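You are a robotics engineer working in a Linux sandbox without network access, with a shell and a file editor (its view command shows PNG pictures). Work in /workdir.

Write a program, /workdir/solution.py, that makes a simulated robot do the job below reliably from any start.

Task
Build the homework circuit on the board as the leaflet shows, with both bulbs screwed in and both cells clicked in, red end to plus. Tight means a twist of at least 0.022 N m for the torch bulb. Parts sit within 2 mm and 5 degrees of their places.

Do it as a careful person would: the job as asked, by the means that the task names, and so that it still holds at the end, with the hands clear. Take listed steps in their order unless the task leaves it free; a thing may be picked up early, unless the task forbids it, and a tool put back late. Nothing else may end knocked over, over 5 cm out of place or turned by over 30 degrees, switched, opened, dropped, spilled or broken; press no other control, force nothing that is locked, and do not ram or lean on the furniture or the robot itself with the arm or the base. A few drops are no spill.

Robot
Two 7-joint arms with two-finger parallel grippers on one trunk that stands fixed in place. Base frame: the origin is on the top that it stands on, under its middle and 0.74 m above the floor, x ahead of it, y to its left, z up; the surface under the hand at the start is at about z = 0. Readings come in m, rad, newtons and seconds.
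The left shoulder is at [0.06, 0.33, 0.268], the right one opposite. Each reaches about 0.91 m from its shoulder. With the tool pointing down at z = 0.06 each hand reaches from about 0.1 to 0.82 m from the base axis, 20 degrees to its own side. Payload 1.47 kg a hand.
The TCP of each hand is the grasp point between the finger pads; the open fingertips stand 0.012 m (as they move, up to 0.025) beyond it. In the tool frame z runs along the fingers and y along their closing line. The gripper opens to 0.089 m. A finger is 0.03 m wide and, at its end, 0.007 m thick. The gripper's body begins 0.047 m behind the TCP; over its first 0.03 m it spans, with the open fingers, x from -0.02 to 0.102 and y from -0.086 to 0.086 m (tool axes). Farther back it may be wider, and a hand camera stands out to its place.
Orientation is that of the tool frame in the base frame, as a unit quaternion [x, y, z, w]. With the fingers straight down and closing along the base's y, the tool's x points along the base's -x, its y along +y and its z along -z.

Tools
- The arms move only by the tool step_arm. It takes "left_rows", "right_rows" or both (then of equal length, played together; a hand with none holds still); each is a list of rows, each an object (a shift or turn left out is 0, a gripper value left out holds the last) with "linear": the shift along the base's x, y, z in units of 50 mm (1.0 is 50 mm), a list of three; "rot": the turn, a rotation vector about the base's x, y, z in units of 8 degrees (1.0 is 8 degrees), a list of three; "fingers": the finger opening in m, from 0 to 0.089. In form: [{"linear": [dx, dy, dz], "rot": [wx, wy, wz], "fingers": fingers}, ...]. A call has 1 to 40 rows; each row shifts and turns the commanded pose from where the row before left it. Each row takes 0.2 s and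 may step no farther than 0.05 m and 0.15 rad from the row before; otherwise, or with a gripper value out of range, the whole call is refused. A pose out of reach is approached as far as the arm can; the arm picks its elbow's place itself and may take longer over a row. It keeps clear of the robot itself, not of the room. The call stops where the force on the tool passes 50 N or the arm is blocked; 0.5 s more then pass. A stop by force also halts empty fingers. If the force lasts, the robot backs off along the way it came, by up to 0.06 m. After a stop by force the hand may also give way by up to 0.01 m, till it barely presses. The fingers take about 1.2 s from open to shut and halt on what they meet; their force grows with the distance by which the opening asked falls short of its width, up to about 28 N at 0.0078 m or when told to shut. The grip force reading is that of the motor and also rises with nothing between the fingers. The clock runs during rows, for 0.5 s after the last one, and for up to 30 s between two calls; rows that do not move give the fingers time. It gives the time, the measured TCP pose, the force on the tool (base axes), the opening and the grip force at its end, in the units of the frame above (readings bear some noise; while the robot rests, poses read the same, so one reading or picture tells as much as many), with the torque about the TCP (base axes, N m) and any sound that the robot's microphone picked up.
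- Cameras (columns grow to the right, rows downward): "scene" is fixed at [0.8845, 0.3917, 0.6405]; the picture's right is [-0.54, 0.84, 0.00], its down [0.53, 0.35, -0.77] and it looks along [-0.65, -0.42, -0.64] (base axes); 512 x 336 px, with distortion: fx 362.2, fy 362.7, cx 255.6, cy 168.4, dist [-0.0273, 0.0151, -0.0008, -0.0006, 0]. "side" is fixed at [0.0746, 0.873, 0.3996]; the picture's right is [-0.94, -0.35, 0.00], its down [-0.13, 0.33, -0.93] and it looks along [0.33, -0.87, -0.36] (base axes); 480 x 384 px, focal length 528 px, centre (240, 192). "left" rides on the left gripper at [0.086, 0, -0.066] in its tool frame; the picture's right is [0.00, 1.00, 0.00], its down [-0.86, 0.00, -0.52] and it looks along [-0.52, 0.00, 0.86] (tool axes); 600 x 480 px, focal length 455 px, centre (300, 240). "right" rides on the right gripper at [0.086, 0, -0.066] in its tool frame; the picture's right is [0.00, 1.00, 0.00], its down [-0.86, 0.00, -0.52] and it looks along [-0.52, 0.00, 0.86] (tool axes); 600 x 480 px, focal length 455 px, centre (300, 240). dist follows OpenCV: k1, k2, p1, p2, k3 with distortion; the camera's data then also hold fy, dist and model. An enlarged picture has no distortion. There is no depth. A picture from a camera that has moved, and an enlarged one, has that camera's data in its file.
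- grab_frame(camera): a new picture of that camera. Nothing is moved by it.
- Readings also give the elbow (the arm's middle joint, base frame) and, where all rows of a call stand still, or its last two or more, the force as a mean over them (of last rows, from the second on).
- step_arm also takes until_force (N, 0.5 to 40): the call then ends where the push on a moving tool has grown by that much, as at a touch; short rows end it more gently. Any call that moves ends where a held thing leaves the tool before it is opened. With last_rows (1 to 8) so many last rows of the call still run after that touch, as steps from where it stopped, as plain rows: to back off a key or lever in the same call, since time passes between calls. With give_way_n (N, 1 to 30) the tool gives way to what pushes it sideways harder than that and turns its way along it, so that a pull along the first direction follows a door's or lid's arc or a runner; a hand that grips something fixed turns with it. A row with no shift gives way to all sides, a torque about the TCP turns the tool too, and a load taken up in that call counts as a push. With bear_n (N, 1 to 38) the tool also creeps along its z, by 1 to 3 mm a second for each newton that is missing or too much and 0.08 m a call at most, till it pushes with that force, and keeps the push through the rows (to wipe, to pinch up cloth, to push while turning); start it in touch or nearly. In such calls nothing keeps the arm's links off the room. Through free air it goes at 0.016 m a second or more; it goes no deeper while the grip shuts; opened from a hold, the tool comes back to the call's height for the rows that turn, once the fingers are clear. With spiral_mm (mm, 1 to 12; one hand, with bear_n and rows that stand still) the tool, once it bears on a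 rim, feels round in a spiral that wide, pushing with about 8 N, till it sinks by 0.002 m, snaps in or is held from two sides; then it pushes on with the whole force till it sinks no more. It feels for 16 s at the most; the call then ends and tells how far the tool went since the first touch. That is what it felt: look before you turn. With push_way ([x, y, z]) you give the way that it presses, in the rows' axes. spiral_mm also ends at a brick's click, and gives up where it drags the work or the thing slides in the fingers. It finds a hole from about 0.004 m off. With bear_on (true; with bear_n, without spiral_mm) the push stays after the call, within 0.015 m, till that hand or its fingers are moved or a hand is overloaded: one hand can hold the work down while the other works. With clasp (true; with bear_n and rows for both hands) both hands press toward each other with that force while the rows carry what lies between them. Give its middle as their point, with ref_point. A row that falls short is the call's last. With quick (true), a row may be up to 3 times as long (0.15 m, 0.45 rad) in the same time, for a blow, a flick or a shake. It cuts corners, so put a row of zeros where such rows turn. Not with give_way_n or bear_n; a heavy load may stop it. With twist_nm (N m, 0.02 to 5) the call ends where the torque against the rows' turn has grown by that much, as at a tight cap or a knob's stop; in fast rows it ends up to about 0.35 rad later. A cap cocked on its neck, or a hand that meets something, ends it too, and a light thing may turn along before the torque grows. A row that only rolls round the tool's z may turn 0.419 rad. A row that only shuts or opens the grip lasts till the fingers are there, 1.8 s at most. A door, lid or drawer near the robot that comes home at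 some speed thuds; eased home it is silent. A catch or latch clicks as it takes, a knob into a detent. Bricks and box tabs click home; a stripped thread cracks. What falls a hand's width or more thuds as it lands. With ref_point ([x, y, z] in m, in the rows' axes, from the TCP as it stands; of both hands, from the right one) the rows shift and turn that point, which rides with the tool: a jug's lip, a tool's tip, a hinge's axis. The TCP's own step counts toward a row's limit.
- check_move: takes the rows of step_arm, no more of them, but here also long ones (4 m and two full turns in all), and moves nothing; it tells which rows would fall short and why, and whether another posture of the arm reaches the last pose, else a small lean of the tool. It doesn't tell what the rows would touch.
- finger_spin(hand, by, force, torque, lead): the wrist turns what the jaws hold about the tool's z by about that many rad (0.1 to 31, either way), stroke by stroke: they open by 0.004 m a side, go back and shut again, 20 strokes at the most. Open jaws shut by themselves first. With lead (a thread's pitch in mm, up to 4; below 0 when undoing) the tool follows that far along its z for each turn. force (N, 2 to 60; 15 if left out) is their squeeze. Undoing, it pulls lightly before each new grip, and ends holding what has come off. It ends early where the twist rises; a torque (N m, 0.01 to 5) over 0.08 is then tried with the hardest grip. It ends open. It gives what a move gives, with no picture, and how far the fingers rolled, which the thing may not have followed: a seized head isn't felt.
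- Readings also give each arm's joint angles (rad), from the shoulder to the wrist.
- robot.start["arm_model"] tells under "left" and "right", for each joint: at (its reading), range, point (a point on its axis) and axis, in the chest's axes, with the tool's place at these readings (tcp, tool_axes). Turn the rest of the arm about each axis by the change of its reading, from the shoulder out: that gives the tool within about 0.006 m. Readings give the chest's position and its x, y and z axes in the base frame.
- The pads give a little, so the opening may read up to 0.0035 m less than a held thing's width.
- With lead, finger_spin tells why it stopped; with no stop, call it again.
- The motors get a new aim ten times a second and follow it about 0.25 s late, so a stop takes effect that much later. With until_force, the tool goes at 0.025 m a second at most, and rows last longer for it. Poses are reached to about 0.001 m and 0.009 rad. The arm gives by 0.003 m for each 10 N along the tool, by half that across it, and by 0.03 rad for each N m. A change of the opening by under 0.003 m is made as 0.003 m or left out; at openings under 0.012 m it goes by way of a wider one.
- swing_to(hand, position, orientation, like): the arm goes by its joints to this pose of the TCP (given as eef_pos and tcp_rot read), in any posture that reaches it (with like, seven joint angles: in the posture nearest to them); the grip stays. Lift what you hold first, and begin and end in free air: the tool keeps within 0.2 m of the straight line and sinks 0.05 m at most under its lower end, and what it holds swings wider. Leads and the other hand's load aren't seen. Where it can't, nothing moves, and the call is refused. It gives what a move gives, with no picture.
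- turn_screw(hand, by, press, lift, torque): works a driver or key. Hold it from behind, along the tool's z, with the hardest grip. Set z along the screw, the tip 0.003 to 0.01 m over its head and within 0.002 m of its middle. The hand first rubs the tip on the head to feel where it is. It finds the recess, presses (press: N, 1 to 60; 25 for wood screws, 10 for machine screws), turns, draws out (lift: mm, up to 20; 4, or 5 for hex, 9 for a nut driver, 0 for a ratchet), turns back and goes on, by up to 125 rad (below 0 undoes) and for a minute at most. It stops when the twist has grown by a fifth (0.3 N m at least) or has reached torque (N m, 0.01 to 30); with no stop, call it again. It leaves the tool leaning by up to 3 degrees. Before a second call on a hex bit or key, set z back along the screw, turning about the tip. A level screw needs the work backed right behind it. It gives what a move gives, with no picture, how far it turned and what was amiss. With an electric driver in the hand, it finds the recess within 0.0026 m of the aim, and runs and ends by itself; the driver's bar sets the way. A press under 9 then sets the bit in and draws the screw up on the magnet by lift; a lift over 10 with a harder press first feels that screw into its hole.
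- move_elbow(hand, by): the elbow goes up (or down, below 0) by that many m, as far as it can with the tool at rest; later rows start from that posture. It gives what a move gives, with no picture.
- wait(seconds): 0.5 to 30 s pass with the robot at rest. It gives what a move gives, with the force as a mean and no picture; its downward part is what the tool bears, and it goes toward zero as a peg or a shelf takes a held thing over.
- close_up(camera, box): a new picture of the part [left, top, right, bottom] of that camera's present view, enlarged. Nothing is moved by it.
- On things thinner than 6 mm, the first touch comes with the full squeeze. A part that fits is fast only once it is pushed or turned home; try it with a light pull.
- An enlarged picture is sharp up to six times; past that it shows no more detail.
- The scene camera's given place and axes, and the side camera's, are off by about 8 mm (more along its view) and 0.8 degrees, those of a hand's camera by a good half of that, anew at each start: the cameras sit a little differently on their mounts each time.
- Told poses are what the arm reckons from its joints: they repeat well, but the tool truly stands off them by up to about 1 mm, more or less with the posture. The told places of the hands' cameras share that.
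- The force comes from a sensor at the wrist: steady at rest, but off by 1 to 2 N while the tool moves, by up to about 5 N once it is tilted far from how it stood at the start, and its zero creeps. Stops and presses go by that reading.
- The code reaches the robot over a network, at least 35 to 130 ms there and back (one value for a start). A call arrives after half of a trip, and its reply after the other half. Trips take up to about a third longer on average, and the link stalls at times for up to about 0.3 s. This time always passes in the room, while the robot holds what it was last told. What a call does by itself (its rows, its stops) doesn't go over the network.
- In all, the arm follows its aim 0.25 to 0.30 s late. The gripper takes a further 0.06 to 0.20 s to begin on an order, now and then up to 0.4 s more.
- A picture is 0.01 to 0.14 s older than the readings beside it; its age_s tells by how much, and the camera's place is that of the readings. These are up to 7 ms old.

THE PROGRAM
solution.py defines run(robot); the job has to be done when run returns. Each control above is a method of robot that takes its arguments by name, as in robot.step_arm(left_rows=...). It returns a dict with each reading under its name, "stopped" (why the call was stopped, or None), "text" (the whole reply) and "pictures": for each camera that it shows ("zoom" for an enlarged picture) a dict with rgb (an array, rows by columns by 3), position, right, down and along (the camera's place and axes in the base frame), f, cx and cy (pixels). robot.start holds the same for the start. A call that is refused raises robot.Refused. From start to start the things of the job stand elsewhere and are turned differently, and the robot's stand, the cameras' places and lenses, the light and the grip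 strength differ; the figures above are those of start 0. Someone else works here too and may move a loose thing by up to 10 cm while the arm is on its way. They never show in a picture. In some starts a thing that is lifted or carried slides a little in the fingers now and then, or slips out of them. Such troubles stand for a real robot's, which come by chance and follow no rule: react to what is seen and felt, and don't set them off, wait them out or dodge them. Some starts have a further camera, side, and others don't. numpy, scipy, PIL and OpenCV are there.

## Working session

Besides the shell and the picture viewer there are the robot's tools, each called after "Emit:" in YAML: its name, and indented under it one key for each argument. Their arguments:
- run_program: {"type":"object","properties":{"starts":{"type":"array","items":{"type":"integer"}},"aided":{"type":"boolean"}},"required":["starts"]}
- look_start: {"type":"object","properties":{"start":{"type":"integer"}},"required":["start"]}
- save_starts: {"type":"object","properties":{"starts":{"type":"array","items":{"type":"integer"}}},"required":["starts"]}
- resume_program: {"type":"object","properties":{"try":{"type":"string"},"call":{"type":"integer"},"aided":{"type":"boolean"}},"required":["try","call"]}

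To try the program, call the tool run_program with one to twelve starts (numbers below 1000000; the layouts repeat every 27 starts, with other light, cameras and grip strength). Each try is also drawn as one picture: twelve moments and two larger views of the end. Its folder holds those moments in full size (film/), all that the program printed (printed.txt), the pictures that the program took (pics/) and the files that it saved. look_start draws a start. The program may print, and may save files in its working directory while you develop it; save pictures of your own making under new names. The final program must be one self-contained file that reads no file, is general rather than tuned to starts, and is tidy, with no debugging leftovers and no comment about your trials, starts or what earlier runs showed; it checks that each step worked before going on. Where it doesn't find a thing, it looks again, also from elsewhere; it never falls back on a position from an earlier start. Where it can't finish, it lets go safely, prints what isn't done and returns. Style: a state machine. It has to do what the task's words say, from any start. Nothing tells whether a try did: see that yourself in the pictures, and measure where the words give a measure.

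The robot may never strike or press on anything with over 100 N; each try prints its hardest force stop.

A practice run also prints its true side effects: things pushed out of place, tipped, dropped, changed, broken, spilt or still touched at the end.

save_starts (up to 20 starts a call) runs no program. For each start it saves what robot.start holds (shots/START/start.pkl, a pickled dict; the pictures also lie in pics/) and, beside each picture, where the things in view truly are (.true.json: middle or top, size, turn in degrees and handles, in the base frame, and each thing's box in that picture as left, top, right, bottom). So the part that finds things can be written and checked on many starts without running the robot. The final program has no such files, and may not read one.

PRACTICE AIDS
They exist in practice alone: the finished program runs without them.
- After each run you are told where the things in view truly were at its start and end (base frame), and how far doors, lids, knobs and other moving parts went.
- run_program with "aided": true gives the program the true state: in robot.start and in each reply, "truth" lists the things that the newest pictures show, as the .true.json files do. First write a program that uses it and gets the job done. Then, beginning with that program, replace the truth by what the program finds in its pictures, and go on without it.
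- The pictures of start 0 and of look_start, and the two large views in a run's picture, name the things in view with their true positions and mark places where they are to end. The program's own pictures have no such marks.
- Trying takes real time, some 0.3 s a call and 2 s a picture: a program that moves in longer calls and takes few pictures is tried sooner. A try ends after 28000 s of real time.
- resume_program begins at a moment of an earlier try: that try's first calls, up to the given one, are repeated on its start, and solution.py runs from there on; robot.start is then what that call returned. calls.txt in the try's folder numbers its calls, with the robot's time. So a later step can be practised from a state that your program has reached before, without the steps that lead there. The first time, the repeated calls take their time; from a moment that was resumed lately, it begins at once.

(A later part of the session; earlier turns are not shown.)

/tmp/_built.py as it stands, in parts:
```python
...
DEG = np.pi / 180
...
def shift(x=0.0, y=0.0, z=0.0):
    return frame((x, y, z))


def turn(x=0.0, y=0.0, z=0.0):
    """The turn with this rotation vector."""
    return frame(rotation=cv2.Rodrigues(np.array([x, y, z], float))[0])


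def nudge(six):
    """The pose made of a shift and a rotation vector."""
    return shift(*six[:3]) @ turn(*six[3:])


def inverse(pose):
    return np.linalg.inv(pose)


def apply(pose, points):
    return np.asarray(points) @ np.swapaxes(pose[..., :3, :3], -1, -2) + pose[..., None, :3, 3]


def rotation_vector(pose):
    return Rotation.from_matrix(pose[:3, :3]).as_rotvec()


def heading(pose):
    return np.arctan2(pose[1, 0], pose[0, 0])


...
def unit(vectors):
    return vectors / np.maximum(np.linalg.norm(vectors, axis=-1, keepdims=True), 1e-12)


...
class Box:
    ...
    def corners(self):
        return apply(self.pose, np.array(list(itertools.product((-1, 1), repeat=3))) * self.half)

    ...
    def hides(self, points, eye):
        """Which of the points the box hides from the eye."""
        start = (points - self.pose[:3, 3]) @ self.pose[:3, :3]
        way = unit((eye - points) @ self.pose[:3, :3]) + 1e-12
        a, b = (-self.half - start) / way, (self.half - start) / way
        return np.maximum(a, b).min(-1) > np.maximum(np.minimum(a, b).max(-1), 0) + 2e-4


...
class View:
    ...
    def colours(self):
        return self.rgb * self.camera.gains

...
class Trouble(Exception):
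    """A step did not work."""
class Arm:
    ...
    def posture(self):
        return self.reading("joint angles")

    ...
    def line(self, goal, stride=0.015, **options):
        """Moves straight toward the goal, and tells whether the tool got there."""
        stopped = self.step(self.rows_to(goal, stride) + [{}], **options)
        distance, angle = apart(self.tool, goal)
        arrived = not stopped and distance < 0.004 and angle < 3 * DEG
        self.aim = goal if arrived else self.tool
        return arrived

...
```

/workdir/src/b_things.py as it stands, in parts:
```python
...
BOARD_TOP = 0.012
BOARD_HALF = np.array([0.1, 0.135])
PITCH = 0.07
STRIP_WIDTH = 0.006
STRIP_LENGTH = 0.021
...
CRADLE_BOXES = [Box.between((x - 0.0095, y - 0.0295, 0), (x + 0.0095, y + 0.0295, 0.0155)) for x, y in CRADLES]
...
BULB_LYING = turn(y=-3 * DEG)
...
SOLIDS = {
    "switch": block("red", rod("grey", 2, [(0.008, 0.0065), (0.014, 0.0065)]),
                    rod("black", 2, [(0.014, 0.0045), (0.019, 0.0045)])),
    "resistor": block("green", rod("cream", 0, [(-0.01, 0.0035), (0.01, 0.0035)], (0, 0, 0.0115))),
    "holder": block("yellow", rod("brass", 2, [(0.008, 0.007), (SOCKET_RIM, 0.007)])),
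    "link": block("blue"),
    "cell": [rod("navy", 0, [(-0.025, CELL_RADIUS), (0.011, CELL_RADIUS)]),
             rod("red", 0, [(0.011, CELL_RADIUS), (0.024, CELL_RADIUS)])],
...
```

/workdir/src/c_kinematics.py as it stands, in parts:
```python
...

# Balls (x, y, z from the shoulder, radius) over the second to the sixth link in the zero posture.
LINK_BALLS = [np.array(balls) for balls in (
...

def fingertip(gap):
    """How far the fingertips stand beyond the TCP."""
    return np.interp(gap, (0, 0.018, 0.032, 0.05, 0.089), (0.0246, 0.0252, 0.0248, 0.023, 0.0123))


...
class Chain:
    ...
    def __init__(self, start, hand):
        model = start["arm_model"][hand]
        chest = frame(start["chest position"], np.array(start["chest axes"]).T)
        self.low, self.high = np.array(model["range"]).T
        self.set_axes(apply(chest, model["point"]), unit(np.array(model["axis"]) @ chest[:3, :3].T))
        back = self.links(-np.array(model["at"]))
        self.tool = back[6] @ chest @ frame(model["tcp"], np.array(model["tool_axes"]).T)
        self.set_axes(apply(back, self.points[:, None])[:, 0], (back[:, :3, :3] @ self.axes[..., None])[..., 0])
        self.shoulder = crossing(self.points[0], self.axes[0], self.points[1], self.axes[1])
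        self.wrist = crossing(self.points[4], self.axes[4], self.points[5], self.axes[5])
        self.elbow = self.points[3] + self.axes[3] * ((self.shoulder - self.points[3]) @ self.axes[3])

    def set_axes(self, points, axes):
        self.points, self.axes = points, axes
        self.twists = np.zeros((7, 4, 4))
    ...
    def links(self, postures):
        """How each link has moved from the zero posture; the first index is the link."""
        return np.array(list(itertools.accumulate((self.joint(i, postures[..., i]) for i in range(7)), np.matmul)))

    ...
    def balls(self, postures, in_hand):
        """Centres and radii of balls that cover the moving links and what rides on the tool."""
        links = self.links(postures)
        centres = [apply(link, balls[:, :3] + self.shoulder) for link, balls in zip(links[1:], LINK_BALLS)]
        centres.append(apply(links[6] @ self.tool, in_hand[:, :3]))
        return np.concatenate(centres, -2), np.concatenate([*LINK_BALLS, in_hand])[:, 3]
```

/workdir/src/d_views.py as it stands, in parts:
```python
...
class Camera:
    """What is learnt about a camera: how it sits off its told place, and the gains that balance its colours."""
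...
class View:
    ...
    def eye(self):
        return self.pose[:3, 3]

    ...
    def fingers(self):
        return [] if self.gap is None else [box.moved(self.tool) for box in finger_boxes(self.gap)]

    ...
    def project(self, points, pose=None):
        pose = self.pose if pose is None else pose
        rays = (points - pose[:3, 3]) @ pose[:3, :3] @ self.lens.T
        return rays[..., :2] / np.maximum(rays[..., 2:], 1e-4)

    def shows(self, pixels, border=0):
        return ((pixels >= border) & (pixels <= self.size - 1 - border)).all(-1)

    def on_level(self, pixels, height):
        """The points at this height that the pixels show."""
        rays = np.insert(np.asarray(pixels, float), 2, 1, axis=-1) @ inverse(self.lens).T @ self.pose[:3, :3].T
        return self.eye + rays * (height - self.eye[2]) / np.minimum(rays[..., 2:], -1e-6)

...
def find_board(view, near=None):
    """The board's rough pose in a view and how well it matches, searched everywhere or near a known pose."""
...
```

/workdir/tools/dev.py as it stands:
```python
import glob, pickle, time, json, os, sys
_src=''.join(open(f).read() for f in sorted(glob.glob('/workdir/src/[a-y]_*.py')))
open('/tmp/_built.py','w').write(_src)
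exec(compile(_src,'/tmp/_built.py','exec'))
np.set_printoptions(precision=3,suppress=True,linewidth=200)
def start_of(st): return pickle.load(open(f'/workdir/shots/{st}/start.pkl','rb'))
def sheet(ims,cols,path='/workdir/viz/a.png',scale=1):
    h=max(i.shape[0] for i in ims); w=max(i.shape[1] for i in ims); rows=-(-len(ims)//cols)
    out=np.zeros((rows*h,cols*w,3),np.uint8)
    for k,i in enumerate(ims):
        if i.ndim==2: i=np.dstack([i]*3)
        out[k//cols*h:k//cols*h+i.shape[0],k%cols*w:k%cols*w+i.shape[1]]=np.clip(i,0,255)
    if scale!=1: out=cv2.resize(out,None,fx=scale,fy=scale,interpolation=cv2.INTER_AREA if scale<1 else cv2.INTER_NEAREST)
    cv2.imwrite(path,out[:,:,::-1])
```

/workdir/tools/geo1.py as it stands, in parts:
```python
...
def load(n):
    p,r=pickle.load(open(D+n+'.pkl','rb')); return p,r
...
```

View /workdir/viz/a.png

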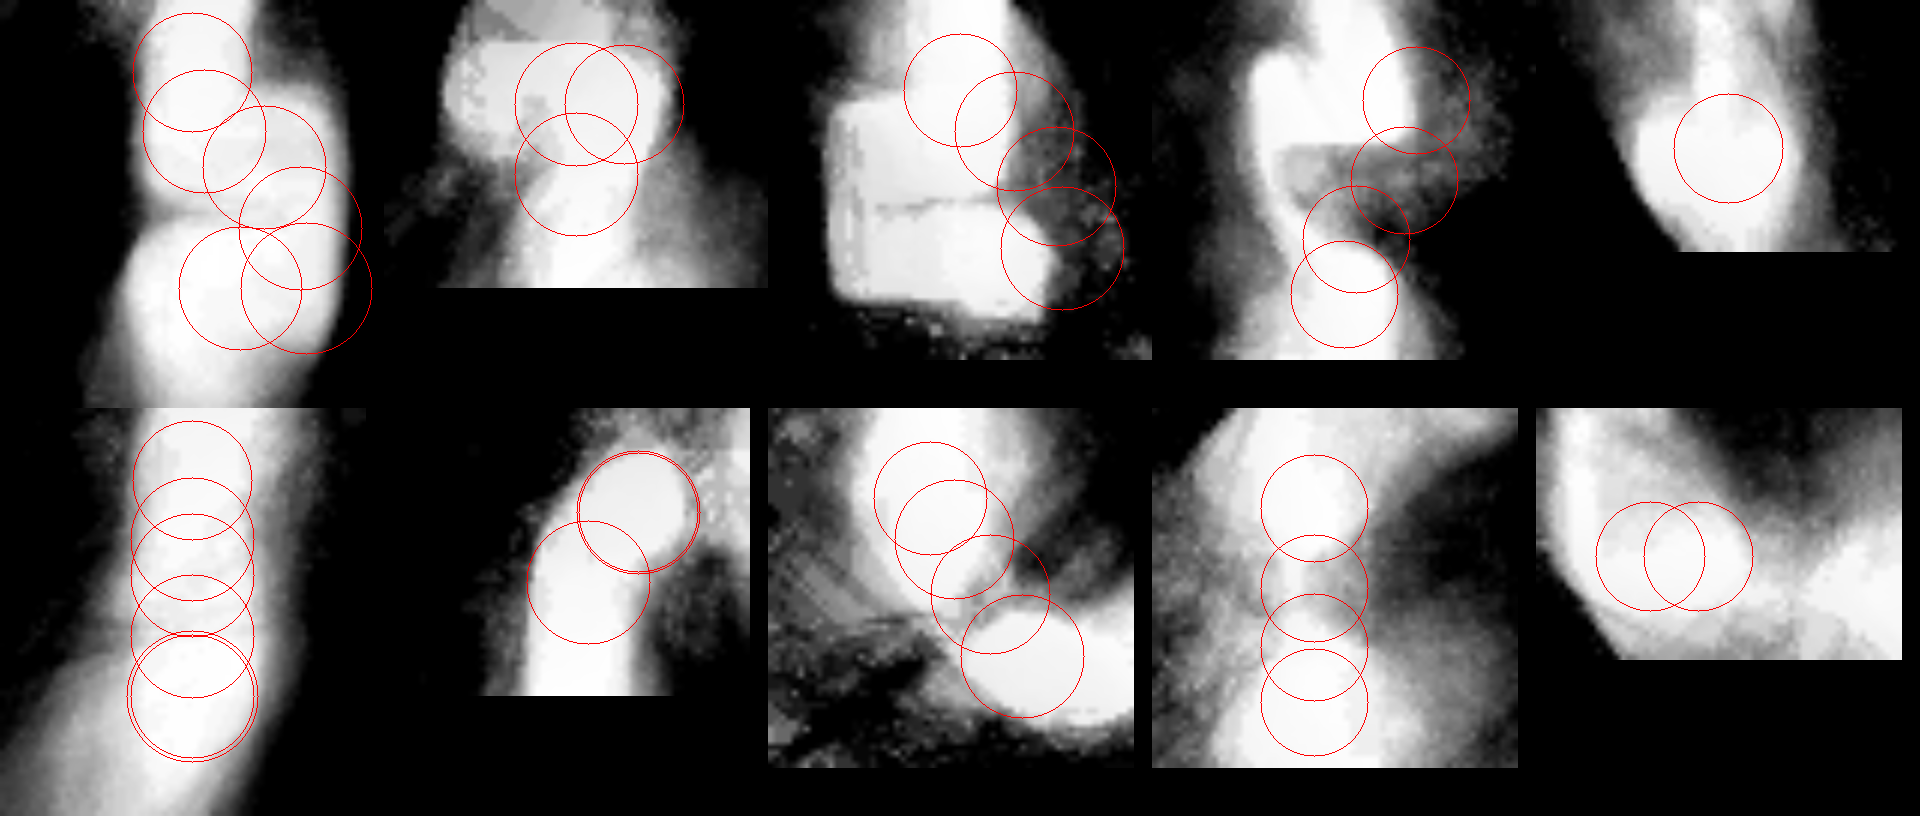

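```bash
cd /workdir && python3 - <<'EOF'
s=open('src/c_kinematics.py').read()
a=s.index('# Balls (x, y, z from'); b=s.index('\n\ndef fingertip')
s=s[:a]+'''# Balls (x, y, z from the shoulder, radius) over the right arm's second to sixth link in the zero posture.
# The left arm is its mirror image.
LINK_BALLS = (
    [(0, 0, 0, 0.055), (0, 0.045, 0, 0.052), (0, 0.085, 0, 0.053), (0, 0.088, 0.06, 0.05), (0, 0.085, 0.125, 0.052),
     (0, 0.04, 0.125, 0.05), (0, 0, 0.125, 0.05), (0, 0, 0.18, 0.048)],
    [(0.008, 0, 0.235, 0.05), (0.052, 0.025, 0.293, 0.05), (0.052, -0.02, 0.293, 0.05)],
    [(0.052, -0.072, 0.293, 0.05), (0.015, -0.072, 0.34, 0.048), (-0.025, -0.07, 0.38, 0.05),
     (-0.025, -0.025, 0.38, 0.048), (-0.025, 0.01, 0.38, 0.046), (-0.025, 0, 0.43, 0.046)],
    [(-0.025, 0, 0.475, 0.045), (-0.025, -0.015, 0.525, 0.045), (-0.025, -0.045, 0.58, 0.042),
     (-0.025, -0.045, 0.636, 0.046)],
    [(-0.025, 0.02, 0.636, 0.047), (-0.065, 0, 0.636, 0.046)])
UPPER_ARM, LOWER_ARM = slice(0, 8), slice(19, None)
'''+s[b:]
s=s.replace('''@ self.axes[3])

    def set_axes''','''@ self.axes[3])
        self.link_balls = [np.array(balls) * (1, -np.sign(self.shoulder[1]), 1, 1) for balls in LINK_BALLS]

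    def set_axes''').replace('zip(links[1:], LINK_BALLS)','zip(links[1:], self.link_balls)').replace('[*LINK_BALLS, in_hand]','[*self.link_balls, in_hand]')
open('src/c_kinematics.py','w').write(s)
EOF
cat > src/e_fit.py <<'EOF'
# ---------------------------------------------------------------------------------------------------------------------
# Fitting shapes to the edges in pictures
# ---------------------------------------------------------------------------------------------------------------------

EDGE_STEP = 0.5


@dataclass
class Edges:
    """Points of a model, and the lines in a view on which they were found."""
    view: View
    points: np.ndarray
    normals: np.ndarray
    lines: np.ndarray
    sought: int

    def misses(self, pose, camera=None):
        return (self.view.project(apply(pose, self.points), camera) * self.normals).sum(-1) - self.lines


def seek_edges(view, pose, points, tangents, inward, reach, strength, hiders=()):
    """Looks across the model's edges, as far as the reach, for the strongest step in the picture."""
    places = apply(pose, points)
    pixels = view.project(places)
    along = unit(view.project(apply(pose, points + 1e-4 * tangents)) - pixels)
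    normals = along[:, ::-1] * (1, -1)
    normals *= np.where(((view.project(apply(pose, inward)) - pixels) * normals).sum(-1) > 0, -1, 1)[:, None]
    radius = int(max(2.0, reach * view.lens[0, 0] / np.linalg.norm(pose[:3, 3] - view.eye)) / EDGE_STEP) + 8
    seen = view.shows(pixels, 5)
    for box in [*view.fingers(), *hiders]:
        seen &= ~box.hides(places, view.eye)
    points, pixels, normals = points[seen], pixels[seen], normals[seen]
    if not seen.any():
        return Edges(view, points, normals, np.zeros(0), 0)
    offsets = np.arange(-radius, radius + 1) * EDGE_STEP
    across = (pixels[:, None] + offsets[:, None] * normals[:, None]).astype(np.float32)
    aside = (normals[:, None, ::-1] * (1, -1)).astype(np.float32)
    profile = sum(cv2.remap(view.rgb, across + k * aside, None, cv2.INTER_LINEAR, borderMode=cv2.BORDER_REPLICATE)
                  .astype(np.float32) for k in (-1, 0, 1)) / 3 * view.camera.gains
    steps = strength(profile) * np.exp(-0.7 * (offsets / (radius * EDGE_STEP)) ** 2)
    peak = steps[:, 7:-7].argmax(1) + 7
    before, best, after = (steps[np.arange(len(peak)), peak + k] for k in (-1, 0, 1))
    found = (best > 1) & (best >= np.maximum(before, after))
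    offset = offsets[peak] + EDGE_STEP * 0.5 * (before - after) / np.minimum(before - 2 * best + after, -1e-6)
    return Edges(view, points[found], normals[found], ((pixels * normals).sum(-1) + offset)[found], len(points))


def slope(profile):
    return ndimage.gaussian_filter1d(profile, 1.5, axis=1, order=1) / EDGE_STEP


def solve(misses, start, spread, scale):
    """Robust least squares for unknowns that are expected within the spread about zero."""
    unknowns = np.array(start, float)
    for _ in range(5):
        miss = misses(unknowns)
        if not len(miss):
            break
        slopes = np.stack([(misses(unknowns + step) - miss) / 1e-6 for step in np.eye(len(unknowns)) * 1e-6], 1)
        weights = min(1.0, 100 / len(miss)) / (1 + (miss / scale) ** 2) ** 2
        firmness = 1 / np.asarray(spread) ** 2
        unknowns -= np.linalg.solve((slopes.T * weights) @ slopes + np.diag(firmness),
                                    (slopes.T * weights) @ miss + firmness * unknowns)
    return unknowns


@dataclass
class Fit:
    pose: np.ndarray
    edges: list

    def hits(self):
        return np.array([(abs(edges.misses(self.pose)) < 1.3).sum() for edges in self.edges])

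    @property
    def share(self):
        """How much of what should be in sight was found where it should be."""
        return self.hits().sum() / max(sum(edges.sought for edges in self.edges), 20)


def settle(seek, views, pose, spread, reaches):
    """Moves a pose, within the spread along and about its own axes, till the model lies on the views' edges."""
    unknowns, found = np.zeros(6), []
    for reach in reaches:
        found = [seek(view, pose @ nudge(unknowns), reach) for view in views]
        pixels = max(reach * view.lens[0, 0] / np.linalg.norm(pose[:3, 3] - view.eye) for view in views)

        def misses(trial):
            moved = pose @ nudge(trial)
            return np.concatenate([edges.misses(moved) for edges in found])

        unknowns = solve(misses, unknowns, spread, max(pixels, 1.5))
    return Fit(pose @ nudge(unknowns), found)


def strip_edges():
    """Points on the strips' long edges, with the edge's direction and a point inside."""
    return np.array([(node + along * way + side * STRIP_WIDTH / 2 * np.cross((0, 0, 1), way), way, node + along * way)
                     for node, way in STRIPS for along in np.linspace(0.007, 0.014, 4) for side in (-1, 1)])


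STRIP_EDGES = np.swapaxes(strip_edges(), 0, 1)


def fit_board(view, pose, spread, reaches, hiders=()):
    hiders = [*hiders, *(box.moved(pose) for box in CRADLE_BOXES)]

    def brass_to_board(profile):
        return slope(profile[..., 2]) / (0.04 * profile[..., 2].max(1, keepdims=True) + 2)

    def seek(view, pose, reach):
        return seek_edges(view, pose, *STRIP_EDGES, reach, brass_to_board, hiders)

    return settle(seek, [view], pose, spread, reaches)


def calibrate(views, rough):
    """Finds the board's pose and each camera's offset and colour balance from views of the board."""
    fits = []
    for view in views:
        pose, score = find_board(view, rough)
        if score > 0.45:
            fit = fit_board(view, pose, [0.005] * 3 + [0.02] * 3, (0.005, 0.003, 0.002))
            fits += [fit] * int(fit.share > 0.6)
    found = [fit.edges[0] for fit in fits]
    cameras = list({id(view.camera): view.camera for view in views}.values())
    if any(sum(edges.view.camera is camera for edges in found) < 2 for camera in cameras):
        raise Trouble("the board was not seen well enough to calibrate the cameras")
    middle = shift(*np.median([fit.pose[:2, 3] for fit in fits], axis=0), BOARD_TOP) @ turn(z=heading(fits[0].pose))

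    def misses(unknowns):
        for camera, six in zip(cameras, unknowns[3:].reshape(-1, 6)):
            camera.offset = nudge(six)
        board = middle @ shift(*unknowns[:2]) @ turn(z=unknowns[2])
        return np.concatenate([edges.misses(board) for edges in found])

    spread = [0.1] * 3 + ([0.02] * 3 + [0.05] * 3) * len(cameras)
    unknowns = np.zeros(len(spread))
    for scale in (50, 5, 1.5):
        unknowns = solve(misses, unknowns, spread, scale)
    if np.median(abs(misses(unknowns))) > 1.0:
        raise Trouble("the views of the board disagree")
    board = middle @ shift(*unknowns[:2]) @ turn(z=unknowns[2])
    bare = apply(board, [(x, y, 0) for x in (-0.035, 0.035) for y in (-0.07, 0, 0.07)])
    for camera in cameras:
        tints = np.concatenate([view.at(view.project(bare)) for view in views if view.camera is camera])
        tint = np.median(tints / tints[:, 1:2].clip(1), axis=0)
        camera.gains = (BOARD_TINT / tint).astype(np.float32)
    return board, found


EOF
python3 - <<'EOF'
s=open('/workdir/src/d_views.py').read()
s=s.replace('''    def on_level(''','''    def at(self, pixels):
        """The colours at those of the pixels that lie in the picture."""
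        columns, rows = np.round(pixels[self.shows(pixels)]).astype(int).T
        return self.rgb[rows, columns].astype(np.float32)

    def on_level(''')
open('/workdir/src/d_views.py','w').write(s)
s=open('/workdir/src/b_things.py').read()
s=s.replace("PITCH = 0.07\n","BOARD_TINT = np.array([1.0, 1.0, 1.0])\nPITCH = 0.07\n")
open('/workdir/src/b_things.py','w').write(s)
EOF
cat >> tools/dev.py <<'EOF'
SURV=[f for f in sorted(glob.glob('/workdir/runs/01[2-9]_*/survey.pkl'))]
def load_survey(f,cal=True):
    d=pickle.load(open(f,'rb')); cams={'left':Camera(),'right':Camera()}
    d['views']=[View(r['pic'],cams[r['hand']],r['gap']) for r in d['rec']]; d['cams']=cams; d['name']=f.split('/')[-2]
    tr={}
    for r in d['rec']:
        t=r['truth']
        for x in (t if isinstance(t,list) else t['things'] if t else []): tr[x['name'],tuple(x['centre'])]=x
    d['truth']=list(tr.values())
    if cal:
        c=f.replace('survey.pkl','cal.pkl')
        if os.path.exists(c) and cal!='redo':
            d['board'],o=pickle.load(open(c,'rb'))
            for h in cams: cams[h].offset,cams[h].gains=o[h]
        else:
            o=calibrate(d['views'],d['B']); d['board']=o[0] if isinstance(o,tuple) else o; d['found']=o
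            pickle.dump((d['board'],{h:(cams[h].offset,cams[h].gains) for h in cams}),open(c,'wb'))
    return d
KIND={'blue link':'link','red switch block':'switch','green resistor block':'resistor','yellow bulb holder':'holder','red-tipped cell':'cell','torch bulb':'bulb'}
EOF
cat > /tmp/t7.py <<'EOF'
import sys; sys.path.insert(0,'/workdir/tools')
from dev import *
for f in SURV:
    t=time.time(); d=load_survey(f,'redo'); B,found=d['found']
    print(d['name'],B[:2,3]*1000,round(heading(B)/DEG,2),len(found),np.array([np.median(abs(e.misses(B))) for e in found]).round(2),round(time.time()-t,1))
    for h,c in d['cams'].items(): print('    ',h,c.offset[:3,3]*1000,rotation_vector(c.offset)*1000,c.gains)
EOF
python3 /tmp/t7.py
```

```text
012_start0 [315.145  19.623] -0.08 14 [0.33 0.63 0.34 0.28 0.23 0.27 0.46 0.45 0.81 0.45 0.46 0.47 0.5  0.45] 1.4
     left [ 3.205 -2.14   1.662] [-4.122  3.805  2.091] [0.98  1.    1.091]
     right [-3.577 -1.168  6.912] [-1.641  1.517 -0.676] [0.949 1.    1.099]
013_start15 [316.537 -81.414] 0.02 14 [0.71 0.73 0.54 0.34 0.28 0.34 0.26 0.25 0.29 0.23 0.22 0.32 0.26 0.39] 1.3
     left [2.325 0.734 6.519] [-9.958 -4.332  1.798] [0.93  1.    1.137]
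     right [5.995 3.747 0.755] [ 6.593  0.398 -0.255] [0.991 1.    1.095]
013_start17 [315.014  20.317] -0.13 13 [0.22 0.49 0.37 0.25 0.33 0.24 0.21 0.38 0.22 0.25 0.3  0.11 0.09] 1.3
     left [-0.307 -0.536 -4.985] [ 0.568  1.516 -1.923] [0.995 1.    1.097]
     right [ 2.452  5.309 -3.055] [ 6.245 -1.177  6.816] [0.968 1.    1.114]
013_start23 [314.623 -80.347] 0.13 14 [0.22 0.77 0.21 0.32 0.19 0.18 0.4  0.42 0.38 0.43 0.36 0.38 0.37 0.47] 1.4
     left [3.472 0.073 3.571] [ 5.508  2.789 -8.591] [0.963 1.    1.148]
     right [ -1.744  -0.427 -10.115] [ 6.926 -1.398 -6.349] [1.014 1.    1.077]
013_start3 [315.786 -79.516] 0.11 14 [0.25 0.29 0.25 0.32 0.25 0.24 0.19 0.2  0.26 0.15 0.19 0.22 0.26 0.21] 1.4
     left [ 3.769  1.515 -6.673] [-6.387  1.902 -3.982] [0.945 1.    1.108]
     right [2.745 2.427 3.335] [ 6.326  0.603 -4.182] [0.949 1.    1.109]
013_start4 [315.349 -79.501] 0.05 14 [0.32 0.31 0.25 0.38 0.26 0.27 0.09 0.14 0.28 0.18 0.13 0.22 0.12 0.14] 1.4
     left [-1.273  7.405 -9.859] [-0.459  3.632 -0.84 ] [0.919 1.    1.101]
     right [6.464 2.965 0.414] [-0.986 -5.613  3.832] [0.952 1.    1.118]
013_start9 [264.09   69.648] 0.06 13 [0.3  0.31 0.27 0.37 0.23 0.3  0.24 0.25 0.37 0.27 0.7  0.2  0.2 ] 1.3
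     left [ 2.942  2.653 -2.165] [1.493 2.914 1.982] [1.019 1.    1.07 ]
     right [1.518 1.12  6.587] [-4.882 -2.085  1.904] [0.949 1.    1.129]
```

```bash
cd /workdir && sed -i '/^BOARD_TINT/d' src/b_things.py && sed -i 's|(BOARD_TINT / tint)|(1 / tint)|' src/e_fit.py && cat >> tools/dev.py <<'EOF'
def truth_pose(t):
    k=KIND[t['name']]; c=np.array(t['centre'],float)
    if k in('cell','bulb'): return shift(*c)@turn(z=t['yaw']*DEG)
    return shift(c[0],c[1],c[2]-t['size'][2]/2+0.008)@turn(z=t['yaw']*DEG)
EOF
cat > /tmp/t8.py <<'EOF'
import sys; sys.path.insert(0,'/workdir/tools')
from dev import *
S={}
for f in SURV:
    d=load_survey(f)
    for v in d['views']:
        img=v.colours()
        def add(name,pts):
            p=v.project(pts)
            if not v.shows(p,3).all() or any(b.hides(pts,v.eye).any() for b in v.fingers()): return
            m=np.zeros(img.shape[:2],np.uint8); cv2.fillConvexPoly(m,cv2.convexHull(p.round().astype(np.int32)),1); m=cv2.erode(m,np.ones((3,3)))
            S.setdefault(name,[]).append(img[m>0])
        for t in d['truth']:
            if t['name'] in KIND:
                k=KIND[t['name']]; T=truth_pose(t)
                if k=='bulb': add('bulb',apply(T,Box(np.eye(4),np.ones(3)*0.003).corners()))
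                else:
                    add(k,apply(T,SOLIDS[k][0].points))
                    if k=='cell': add('cellred',apply(T,SOLIDS[k][1].points))
            elif 'rack' in t['name']: add('rack',apply(shift(*t['centre']),Box(np.eye(4),np.array([.03,.03,.001])).corners()))
            elif 'knob' in t['name']: add('knob',apply(shift(*t['centre']),Box(np.eye(4),np.array([.008,.008,.01])).corners()))
        for x,y in ((-.12,0),(0,.155),(0,-.155),(.13,0),(-.2,.1),(-.2,-.1)): add('table',apply(d['board']@shift(x,y,-.012),Box(np.eye(4),np.array([.005,.005,0])).corners()))
        add('board',apply(d['board']@shift(-.035,0,0),Box(np.eye(4),np.array([.005,.015,0])).corners()))
        for n,w in STRIPS[::5]: add('strip',apply(d['board']@shift(*(n+w*.011)),Box(np.eye(4),np.array([.003,.003,0])).corners()))
ims=[]
for k,a in S.items():
    a=np.concatenate(a); hsv=cv2.cvtColor((a/255)[None].astype(np.float32),cv2.COLOR_RGB2HSV)[0]; h=(hsv[:,0]+60)%360-60
    print('%8s'%k,len(a),'H',np.percentile(h,(2,10,50,90,98)).round(0),'S',np.percentile(hsv[:,1],(2,10,50,90,98)).round(2),'V',np.percentile(hsv[:,2],(2,10,50,90,98)).round(2))
EOF
python3 /tmp/t8.py; cat > /tmp/t9.py <<'EOF'
import sys; sys.path.insert(0,'/workdir/tools')
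from dev import *
ims=[]
for run,names in (('006',['a3','a5','a6','a7']),('007',None),('008',None),('009',None)):
    fs=sorted(glob.glob(f'/workdir/runs/{run}_start0/*.pkl')); print(run,[os.path.basename(f)[:-4] for f in fs])
EOF
python3 /tmp/t9.py
```

```text
    link 263578 H [-28.  23. 222. 238. 274.] S [0.16 0.3  0.79 0.9  1.  ] V [0.1  0.27 0.66 0.86 0.96]
  switch 52432 H [-16.   0.   4.  22.  35.] S [0.08 0.27 0.85 0.96 1.  ] V [0.04 0.16 0.65 0.83 0.9 ]
  holder 87974 H [22. 35. 47. 52. 64.] S [0.58 0.72 0.84 1.   1.  ] V [0.14 0.32 0.76 0.95 1.  ]
    cell 44694 H [-23.   4. 217. 225. 260.] S [0.26 0.5  0.68 0.76 0.86] V [0.1  0.16 0.26 0.41 0.76]
 cellred 18463 H [-14.   1.   3.   5. 223.] S [0.4  0.71 0.87 0.93 1.  ] V [0.23 0.41 0.72 0.9  0.97]
    bulb 3873 H [ -3.  30. 164. 232. 255.] S [0.   0.01 0.04 0.11 0.16] V [0.5  0.69 0.91 1.07 1.11]
   table 28919 H [ 21.  23.  24.  26. 221.] S [0.59 0.63 0.69 0.77 0.93] V [0.19 0.25 0.34 0.43 0.81]
   board 18881 H [-43.   8. 192. 255. 286.] S [0.   0.   0.01 0.03 0.05] V [0.73 0.76 0.89 0.98 1.01]
   strip 9440 H [31. 33. 35. 36. 37.] S [0.26 0.48 0.81 0.88 0.93] V [0.33 0.37 0.45 0.54 0.61]
    rack 120143 H [ 22.  25.  26.  30. 194.] S [0.08 0.6  0.68 0.79 0.96] V [0.22 0.38 0.61 0.81 0.95]
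resistor 47375 H [ 30.  43. 121. 135. 137.] S [0.25 0.42 0.69 0.91 1.  ] V [0.06 0.17 0.47 0.75 0.92]
    knob 8011 H [25. 26. 27. 30. 32.] S [0.59 0.62 0.66 0.7  0.72] V [0.49 0.54 0.63 0.75 0.82]
006 ['a0', 'a1', 'a2', 'a3', 'a4', 'a5', 'a6', 'a7', 'a8', 'touch0', 'touch18', 'touch32', 'touch50', 'touch89']
007 ['a1', 'a2', 'a3', 'a4', 'a5', 'c1', 'c2', 'c3', 'c4', 'c5']
008 ['b1', 'b2', 'b3', 'b4', 'b5', 'b6']
009 ['b10', 'b2', 'b2z', 'b4', 'b5', 'b6', 'b7', 'b8', 'b9']
```

```bash
cd /workdir && cat > /tmp/t9.py <<'EOF'
import sys; sys.path.insert(0,'/workdir/tools')
from dev import *
ims=[]
for n in ('006/a1','006/a3','006/a4','006/a5','007/a3','007/c3','008/b1','008/b3','009/b2','009/b4','009/b5','009/b6'):
    r,m=n.split('/'); ims.append(cv2.imread(f'/workdir/runs/{r}_start0/{m}.png')[:,:,::-1])
sheet(ims,4,scale=0.8)
EOF
python3 /tmp/t9.py
```

```text
(no output)
```

View /workdir/viz/a.png

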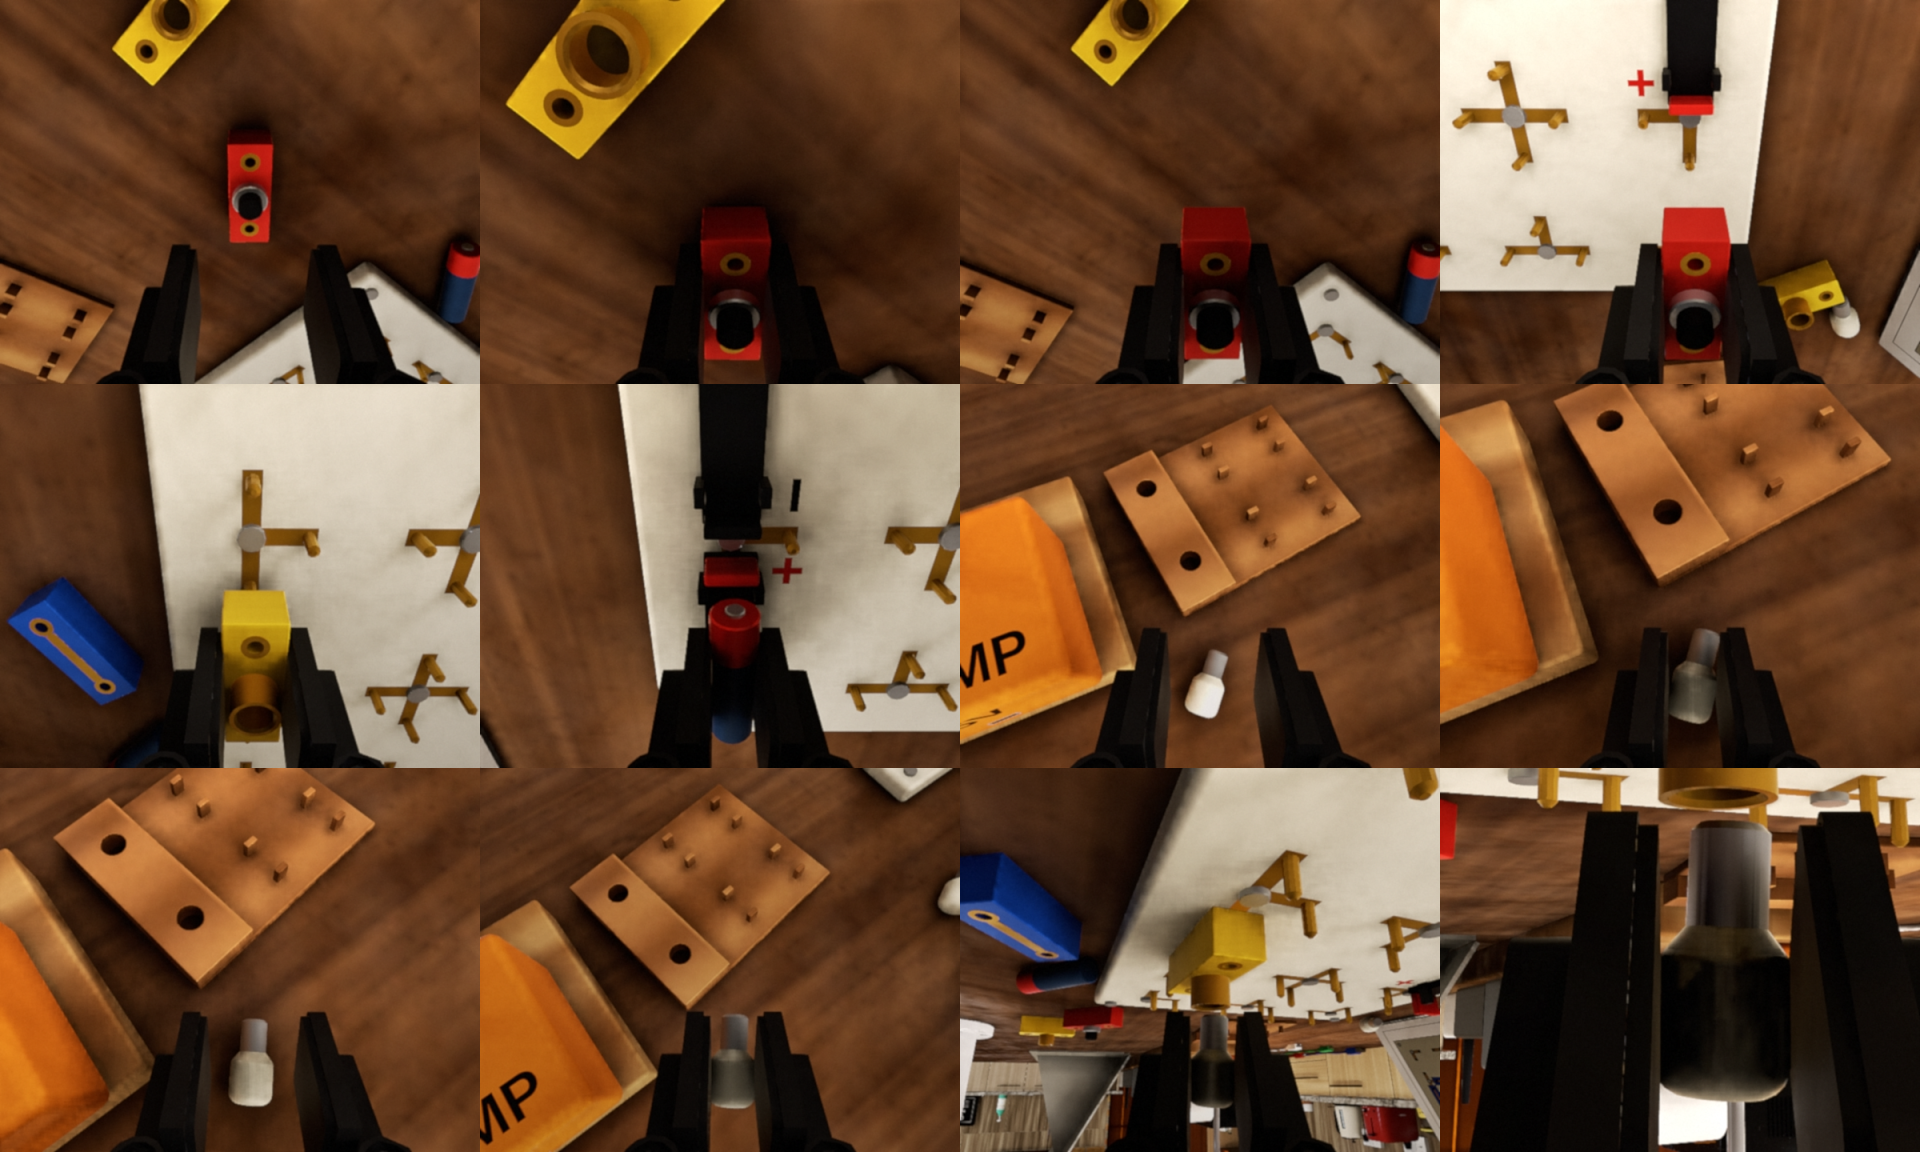

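```bash
cd /workdir && sed -i 's/rod("grey"/rod("pale"/g; s/rod("black"/rod("pale"/; s/rod("cream"/rod("pale"/g; s/rod("navy"/rod("blue"/' src/b_things.py && cat > src/f_find.py <<'EOF'
# ---------------------------------------------------------------------------------------------------------------------
# Finding the parts
# ---------------------------------------------------------------------------------------------------------------------

# For each colour, the hues in degrees and the saturations at which it begins, is full, stays full and ends.
COLOURS = {
    "red": ((-35, -20, 9, 16), (0.35, 0.55, 1, 2)),
    "wood": ((8, 15, 30, 35), (0.3, 0.42, 0.84, 0.95)),
    "brass": ((22, 28, 40, 44), (0.35, 0.55, 1, 2)),
    "yellow": ((37, 42, 70, 85), (0.25, 0.45, 1, 2)),
    "green": ((70, 95, 160, 180), (0.2, 0.4, 1, 2)),
    "blue": ((185, 200, 245, 270), (0.2, 0.4, 1, 2)),
    "pale": ((-62, -61, 301, 302), (-1, 0, 0.27, 0.45)),
}
LYING_SPREAD = np.array([0.01, 0.01, 0.0015, 0.01, 0.03, 0.3])


def likeness(colours, name):
    """How much balanced colours are of the named one, from 0 to 1."""
    hue, saturation, value = cv2.split(cv2.cvtColor(colours, cv2.COLOR_RGB2HSV))
    hues, saturations = COLOURS[name]
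    return (np.interp((hue + 60) % 360 - 60, hues, (0, 1, 1, 0))
            * np.interp(saturation * value / (value + 6), saturations, (0, 1, 1, 0)))


def outline(solid, view, pose):
    """Points on a solid's outline in a view, with the outline's direction there."""
    pixels = view.project(apply(pose, solid.points))
    hull = cv2.convexHull(pixels.astype(np.float32), returnPoints=False)[:, 0]
    ahead = np.roll(hull, -1)
    lengths = np.linalg.norm(pixels[ahead] - pixels[hull], axis=1) + 1e-9
    count = int(np.linalg.norm(solid.box.half) / 0.0005) + 4
    marks = (np.arange(count) + 0.5) / count * lengths.sum()
    side = np.searchsorted(lengths.cumsum(), marks)
    sides = (solid.points[ahead] - solid.points[hull])[side]
    points = solid.points[ahead][side] - sides * ((lengths.cumsum()[side] - marks) / lengths[side])[:, None]
    return points, unit(sides), np.ptp(pixels, axis=0).max()


def fit_part(kind, views, pose, spread, reaches, hiders=()):
    def seek(view, pose, reach):
        found = []
        for solid in SOLIDS[kind]:
            def out_of_colour(profile):
                like = likeness(profile, solid.colour)
                step = np.linalg.norm(slope(profile), axis=-1) * 60 / (profile.max((1, 2))[:, None] + 40)
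                return step * np.roll(like, 4, 1) * (1 - (0.7 if solid.colour == "pale" else 0.95) * np.roll(like, -4, 1))

            points, tangents, size = outline(solid, view, pose)
            if size > 14 or kind in ("cell", "bulb") or not found:
                others = [other.box.moved(pose) for other in SOLIDS[kind] if other is not solid]
                found.append(seek_edges(view, pose, points, tangents, solid.box.pose[None, :3, 3], reach, out_of_colour,
                                        [*others, *hiders]))
        return Edges(view, *(np.concatenate([getattr(edges, name) for edges in found])
                             for name in ("points", "normals", "lines")), sum(edges.sought for edges in found))

    return settle(seek, views, pose, spread, reaches)


EOF
cat >> tools/dev.py <<'EOF'
def draw_fit(fit,i=0,size=360,pad=0.25,pts=None):
    e=fit.edges[i]; v=e.view; p=v.project(apply(fit.pose,e.points if pts is None else pts))
    if not len(p): p=v.project(fit.pose[None,:3,3])+[[-30,-30],[30,30]]
    c=(p.min(0)+p.max(0))/2; r=np.ptp(p,axis=0).max()*(0.5+pad)+3; k=size/(2*r)
    im=cv2.warpAffine(v.rgb,np.array([[k,0,-(c[0]-r)*k],[0,k,-(c[1]-r)*k]]),(size,size),flags=cv2.INTER_CUBIC)
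    im=(255*(im/255)**0.7).astype(np.uint8)
    p=v.project(apply(fit.pose,e.points)); m=e.misses(fit.pose)
    for a,n,mm in zip(p,e.normals,m):
        A=((a-c+r)*k*16).astype(int); Bq=((a-n*mm-c+r)*k*16).astype(int)
        cv2.line(im,tuple(A),tuple(Bq),(255,0,255),1,cv2.LINE_AA,4); cv2.circle(im,tuple(A),16,(0,255,0) if abs(mm)<1.3 else (255,255,255),-1,cv2.LINE_AA,4)
    cv2.putText(im,'%.2f'%fit.share,(2,14),0,0.5,(255,255,0),1)
    return im
EOF
cat > /tmp/t10.py <<'EOF'
import sys; sys.path.insert(0,'/workdir/tools')
from dev import *
d=load_survey(SURV[0]); cam=d['cams']['right']; cam.offset=nudge([-.0046,-.00052,.00575,.0005,.003,-.0001])
ims=[]
for n,k in (('switch','switch'),('holder','holder'),('link','link'),('res','resistor'),('cell','cell'),('bulb','bulb')):
    o=pickle.load(open(f'/workdir/runs/004_start0/{n}.pkl','rb')); v=View(o,cam)
    best=None
    for t in d['truth']:
        if KIND.get(t['name'])==k:
          for dy in ((0,) if k!='bulb' else range(0,360,45)):
            T=truth_pose(t)@turn(z=dy*DEG)
            if not v.shows(v.project(T[:3,3])): continue
            f=fit_part(k,[v],T@(BULB_LYING if k=='bulb' else np.eye(4)),LYING_SPREAD*(1,1,.1,.1,1,1),(0.005,0.003,0.002,0.001))
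            if best is None or f.share>best[0].share: best=(f,T)
    f,T=best; print(n,round(v.lens[0,0]/np.linalg.norm(v.eye-T[:3,3])/1000,1),'px/mm',(inverse(T)@f.pose)[:3,3]*1000,rotation_vector(inverse(T)@f.pose)/DEG); ims.append(draw_fit(f,size=600,pad=0.08))
sheet(ims,3)
EOF
python3 /tmp/t10.py
```

```text
switch 8.0 px/mm [ 0.089  0.189 -0.23 ] [0.026 0.803 0.086]
holder 8.0 px/mm [-0.035  0.06  -0.459] [-0.079 -0.215  0.183]
link 7.4 px/mm [-0.729  1.528 -0.447] [-0.047 -0.825 -0.153]
res 6.9 px/mm [-1.048 -2.889 -0.03 ] [ 0.    -3.341 -0.77 ]
cell 8.0 px/mm [-1.185 -1.036  0.368] [ 0.006 -3.753 -1.372]
bulb 10.1 px/mm [-7.918  1.594 -0.493] [  0.597   2.279 -22.775]
```

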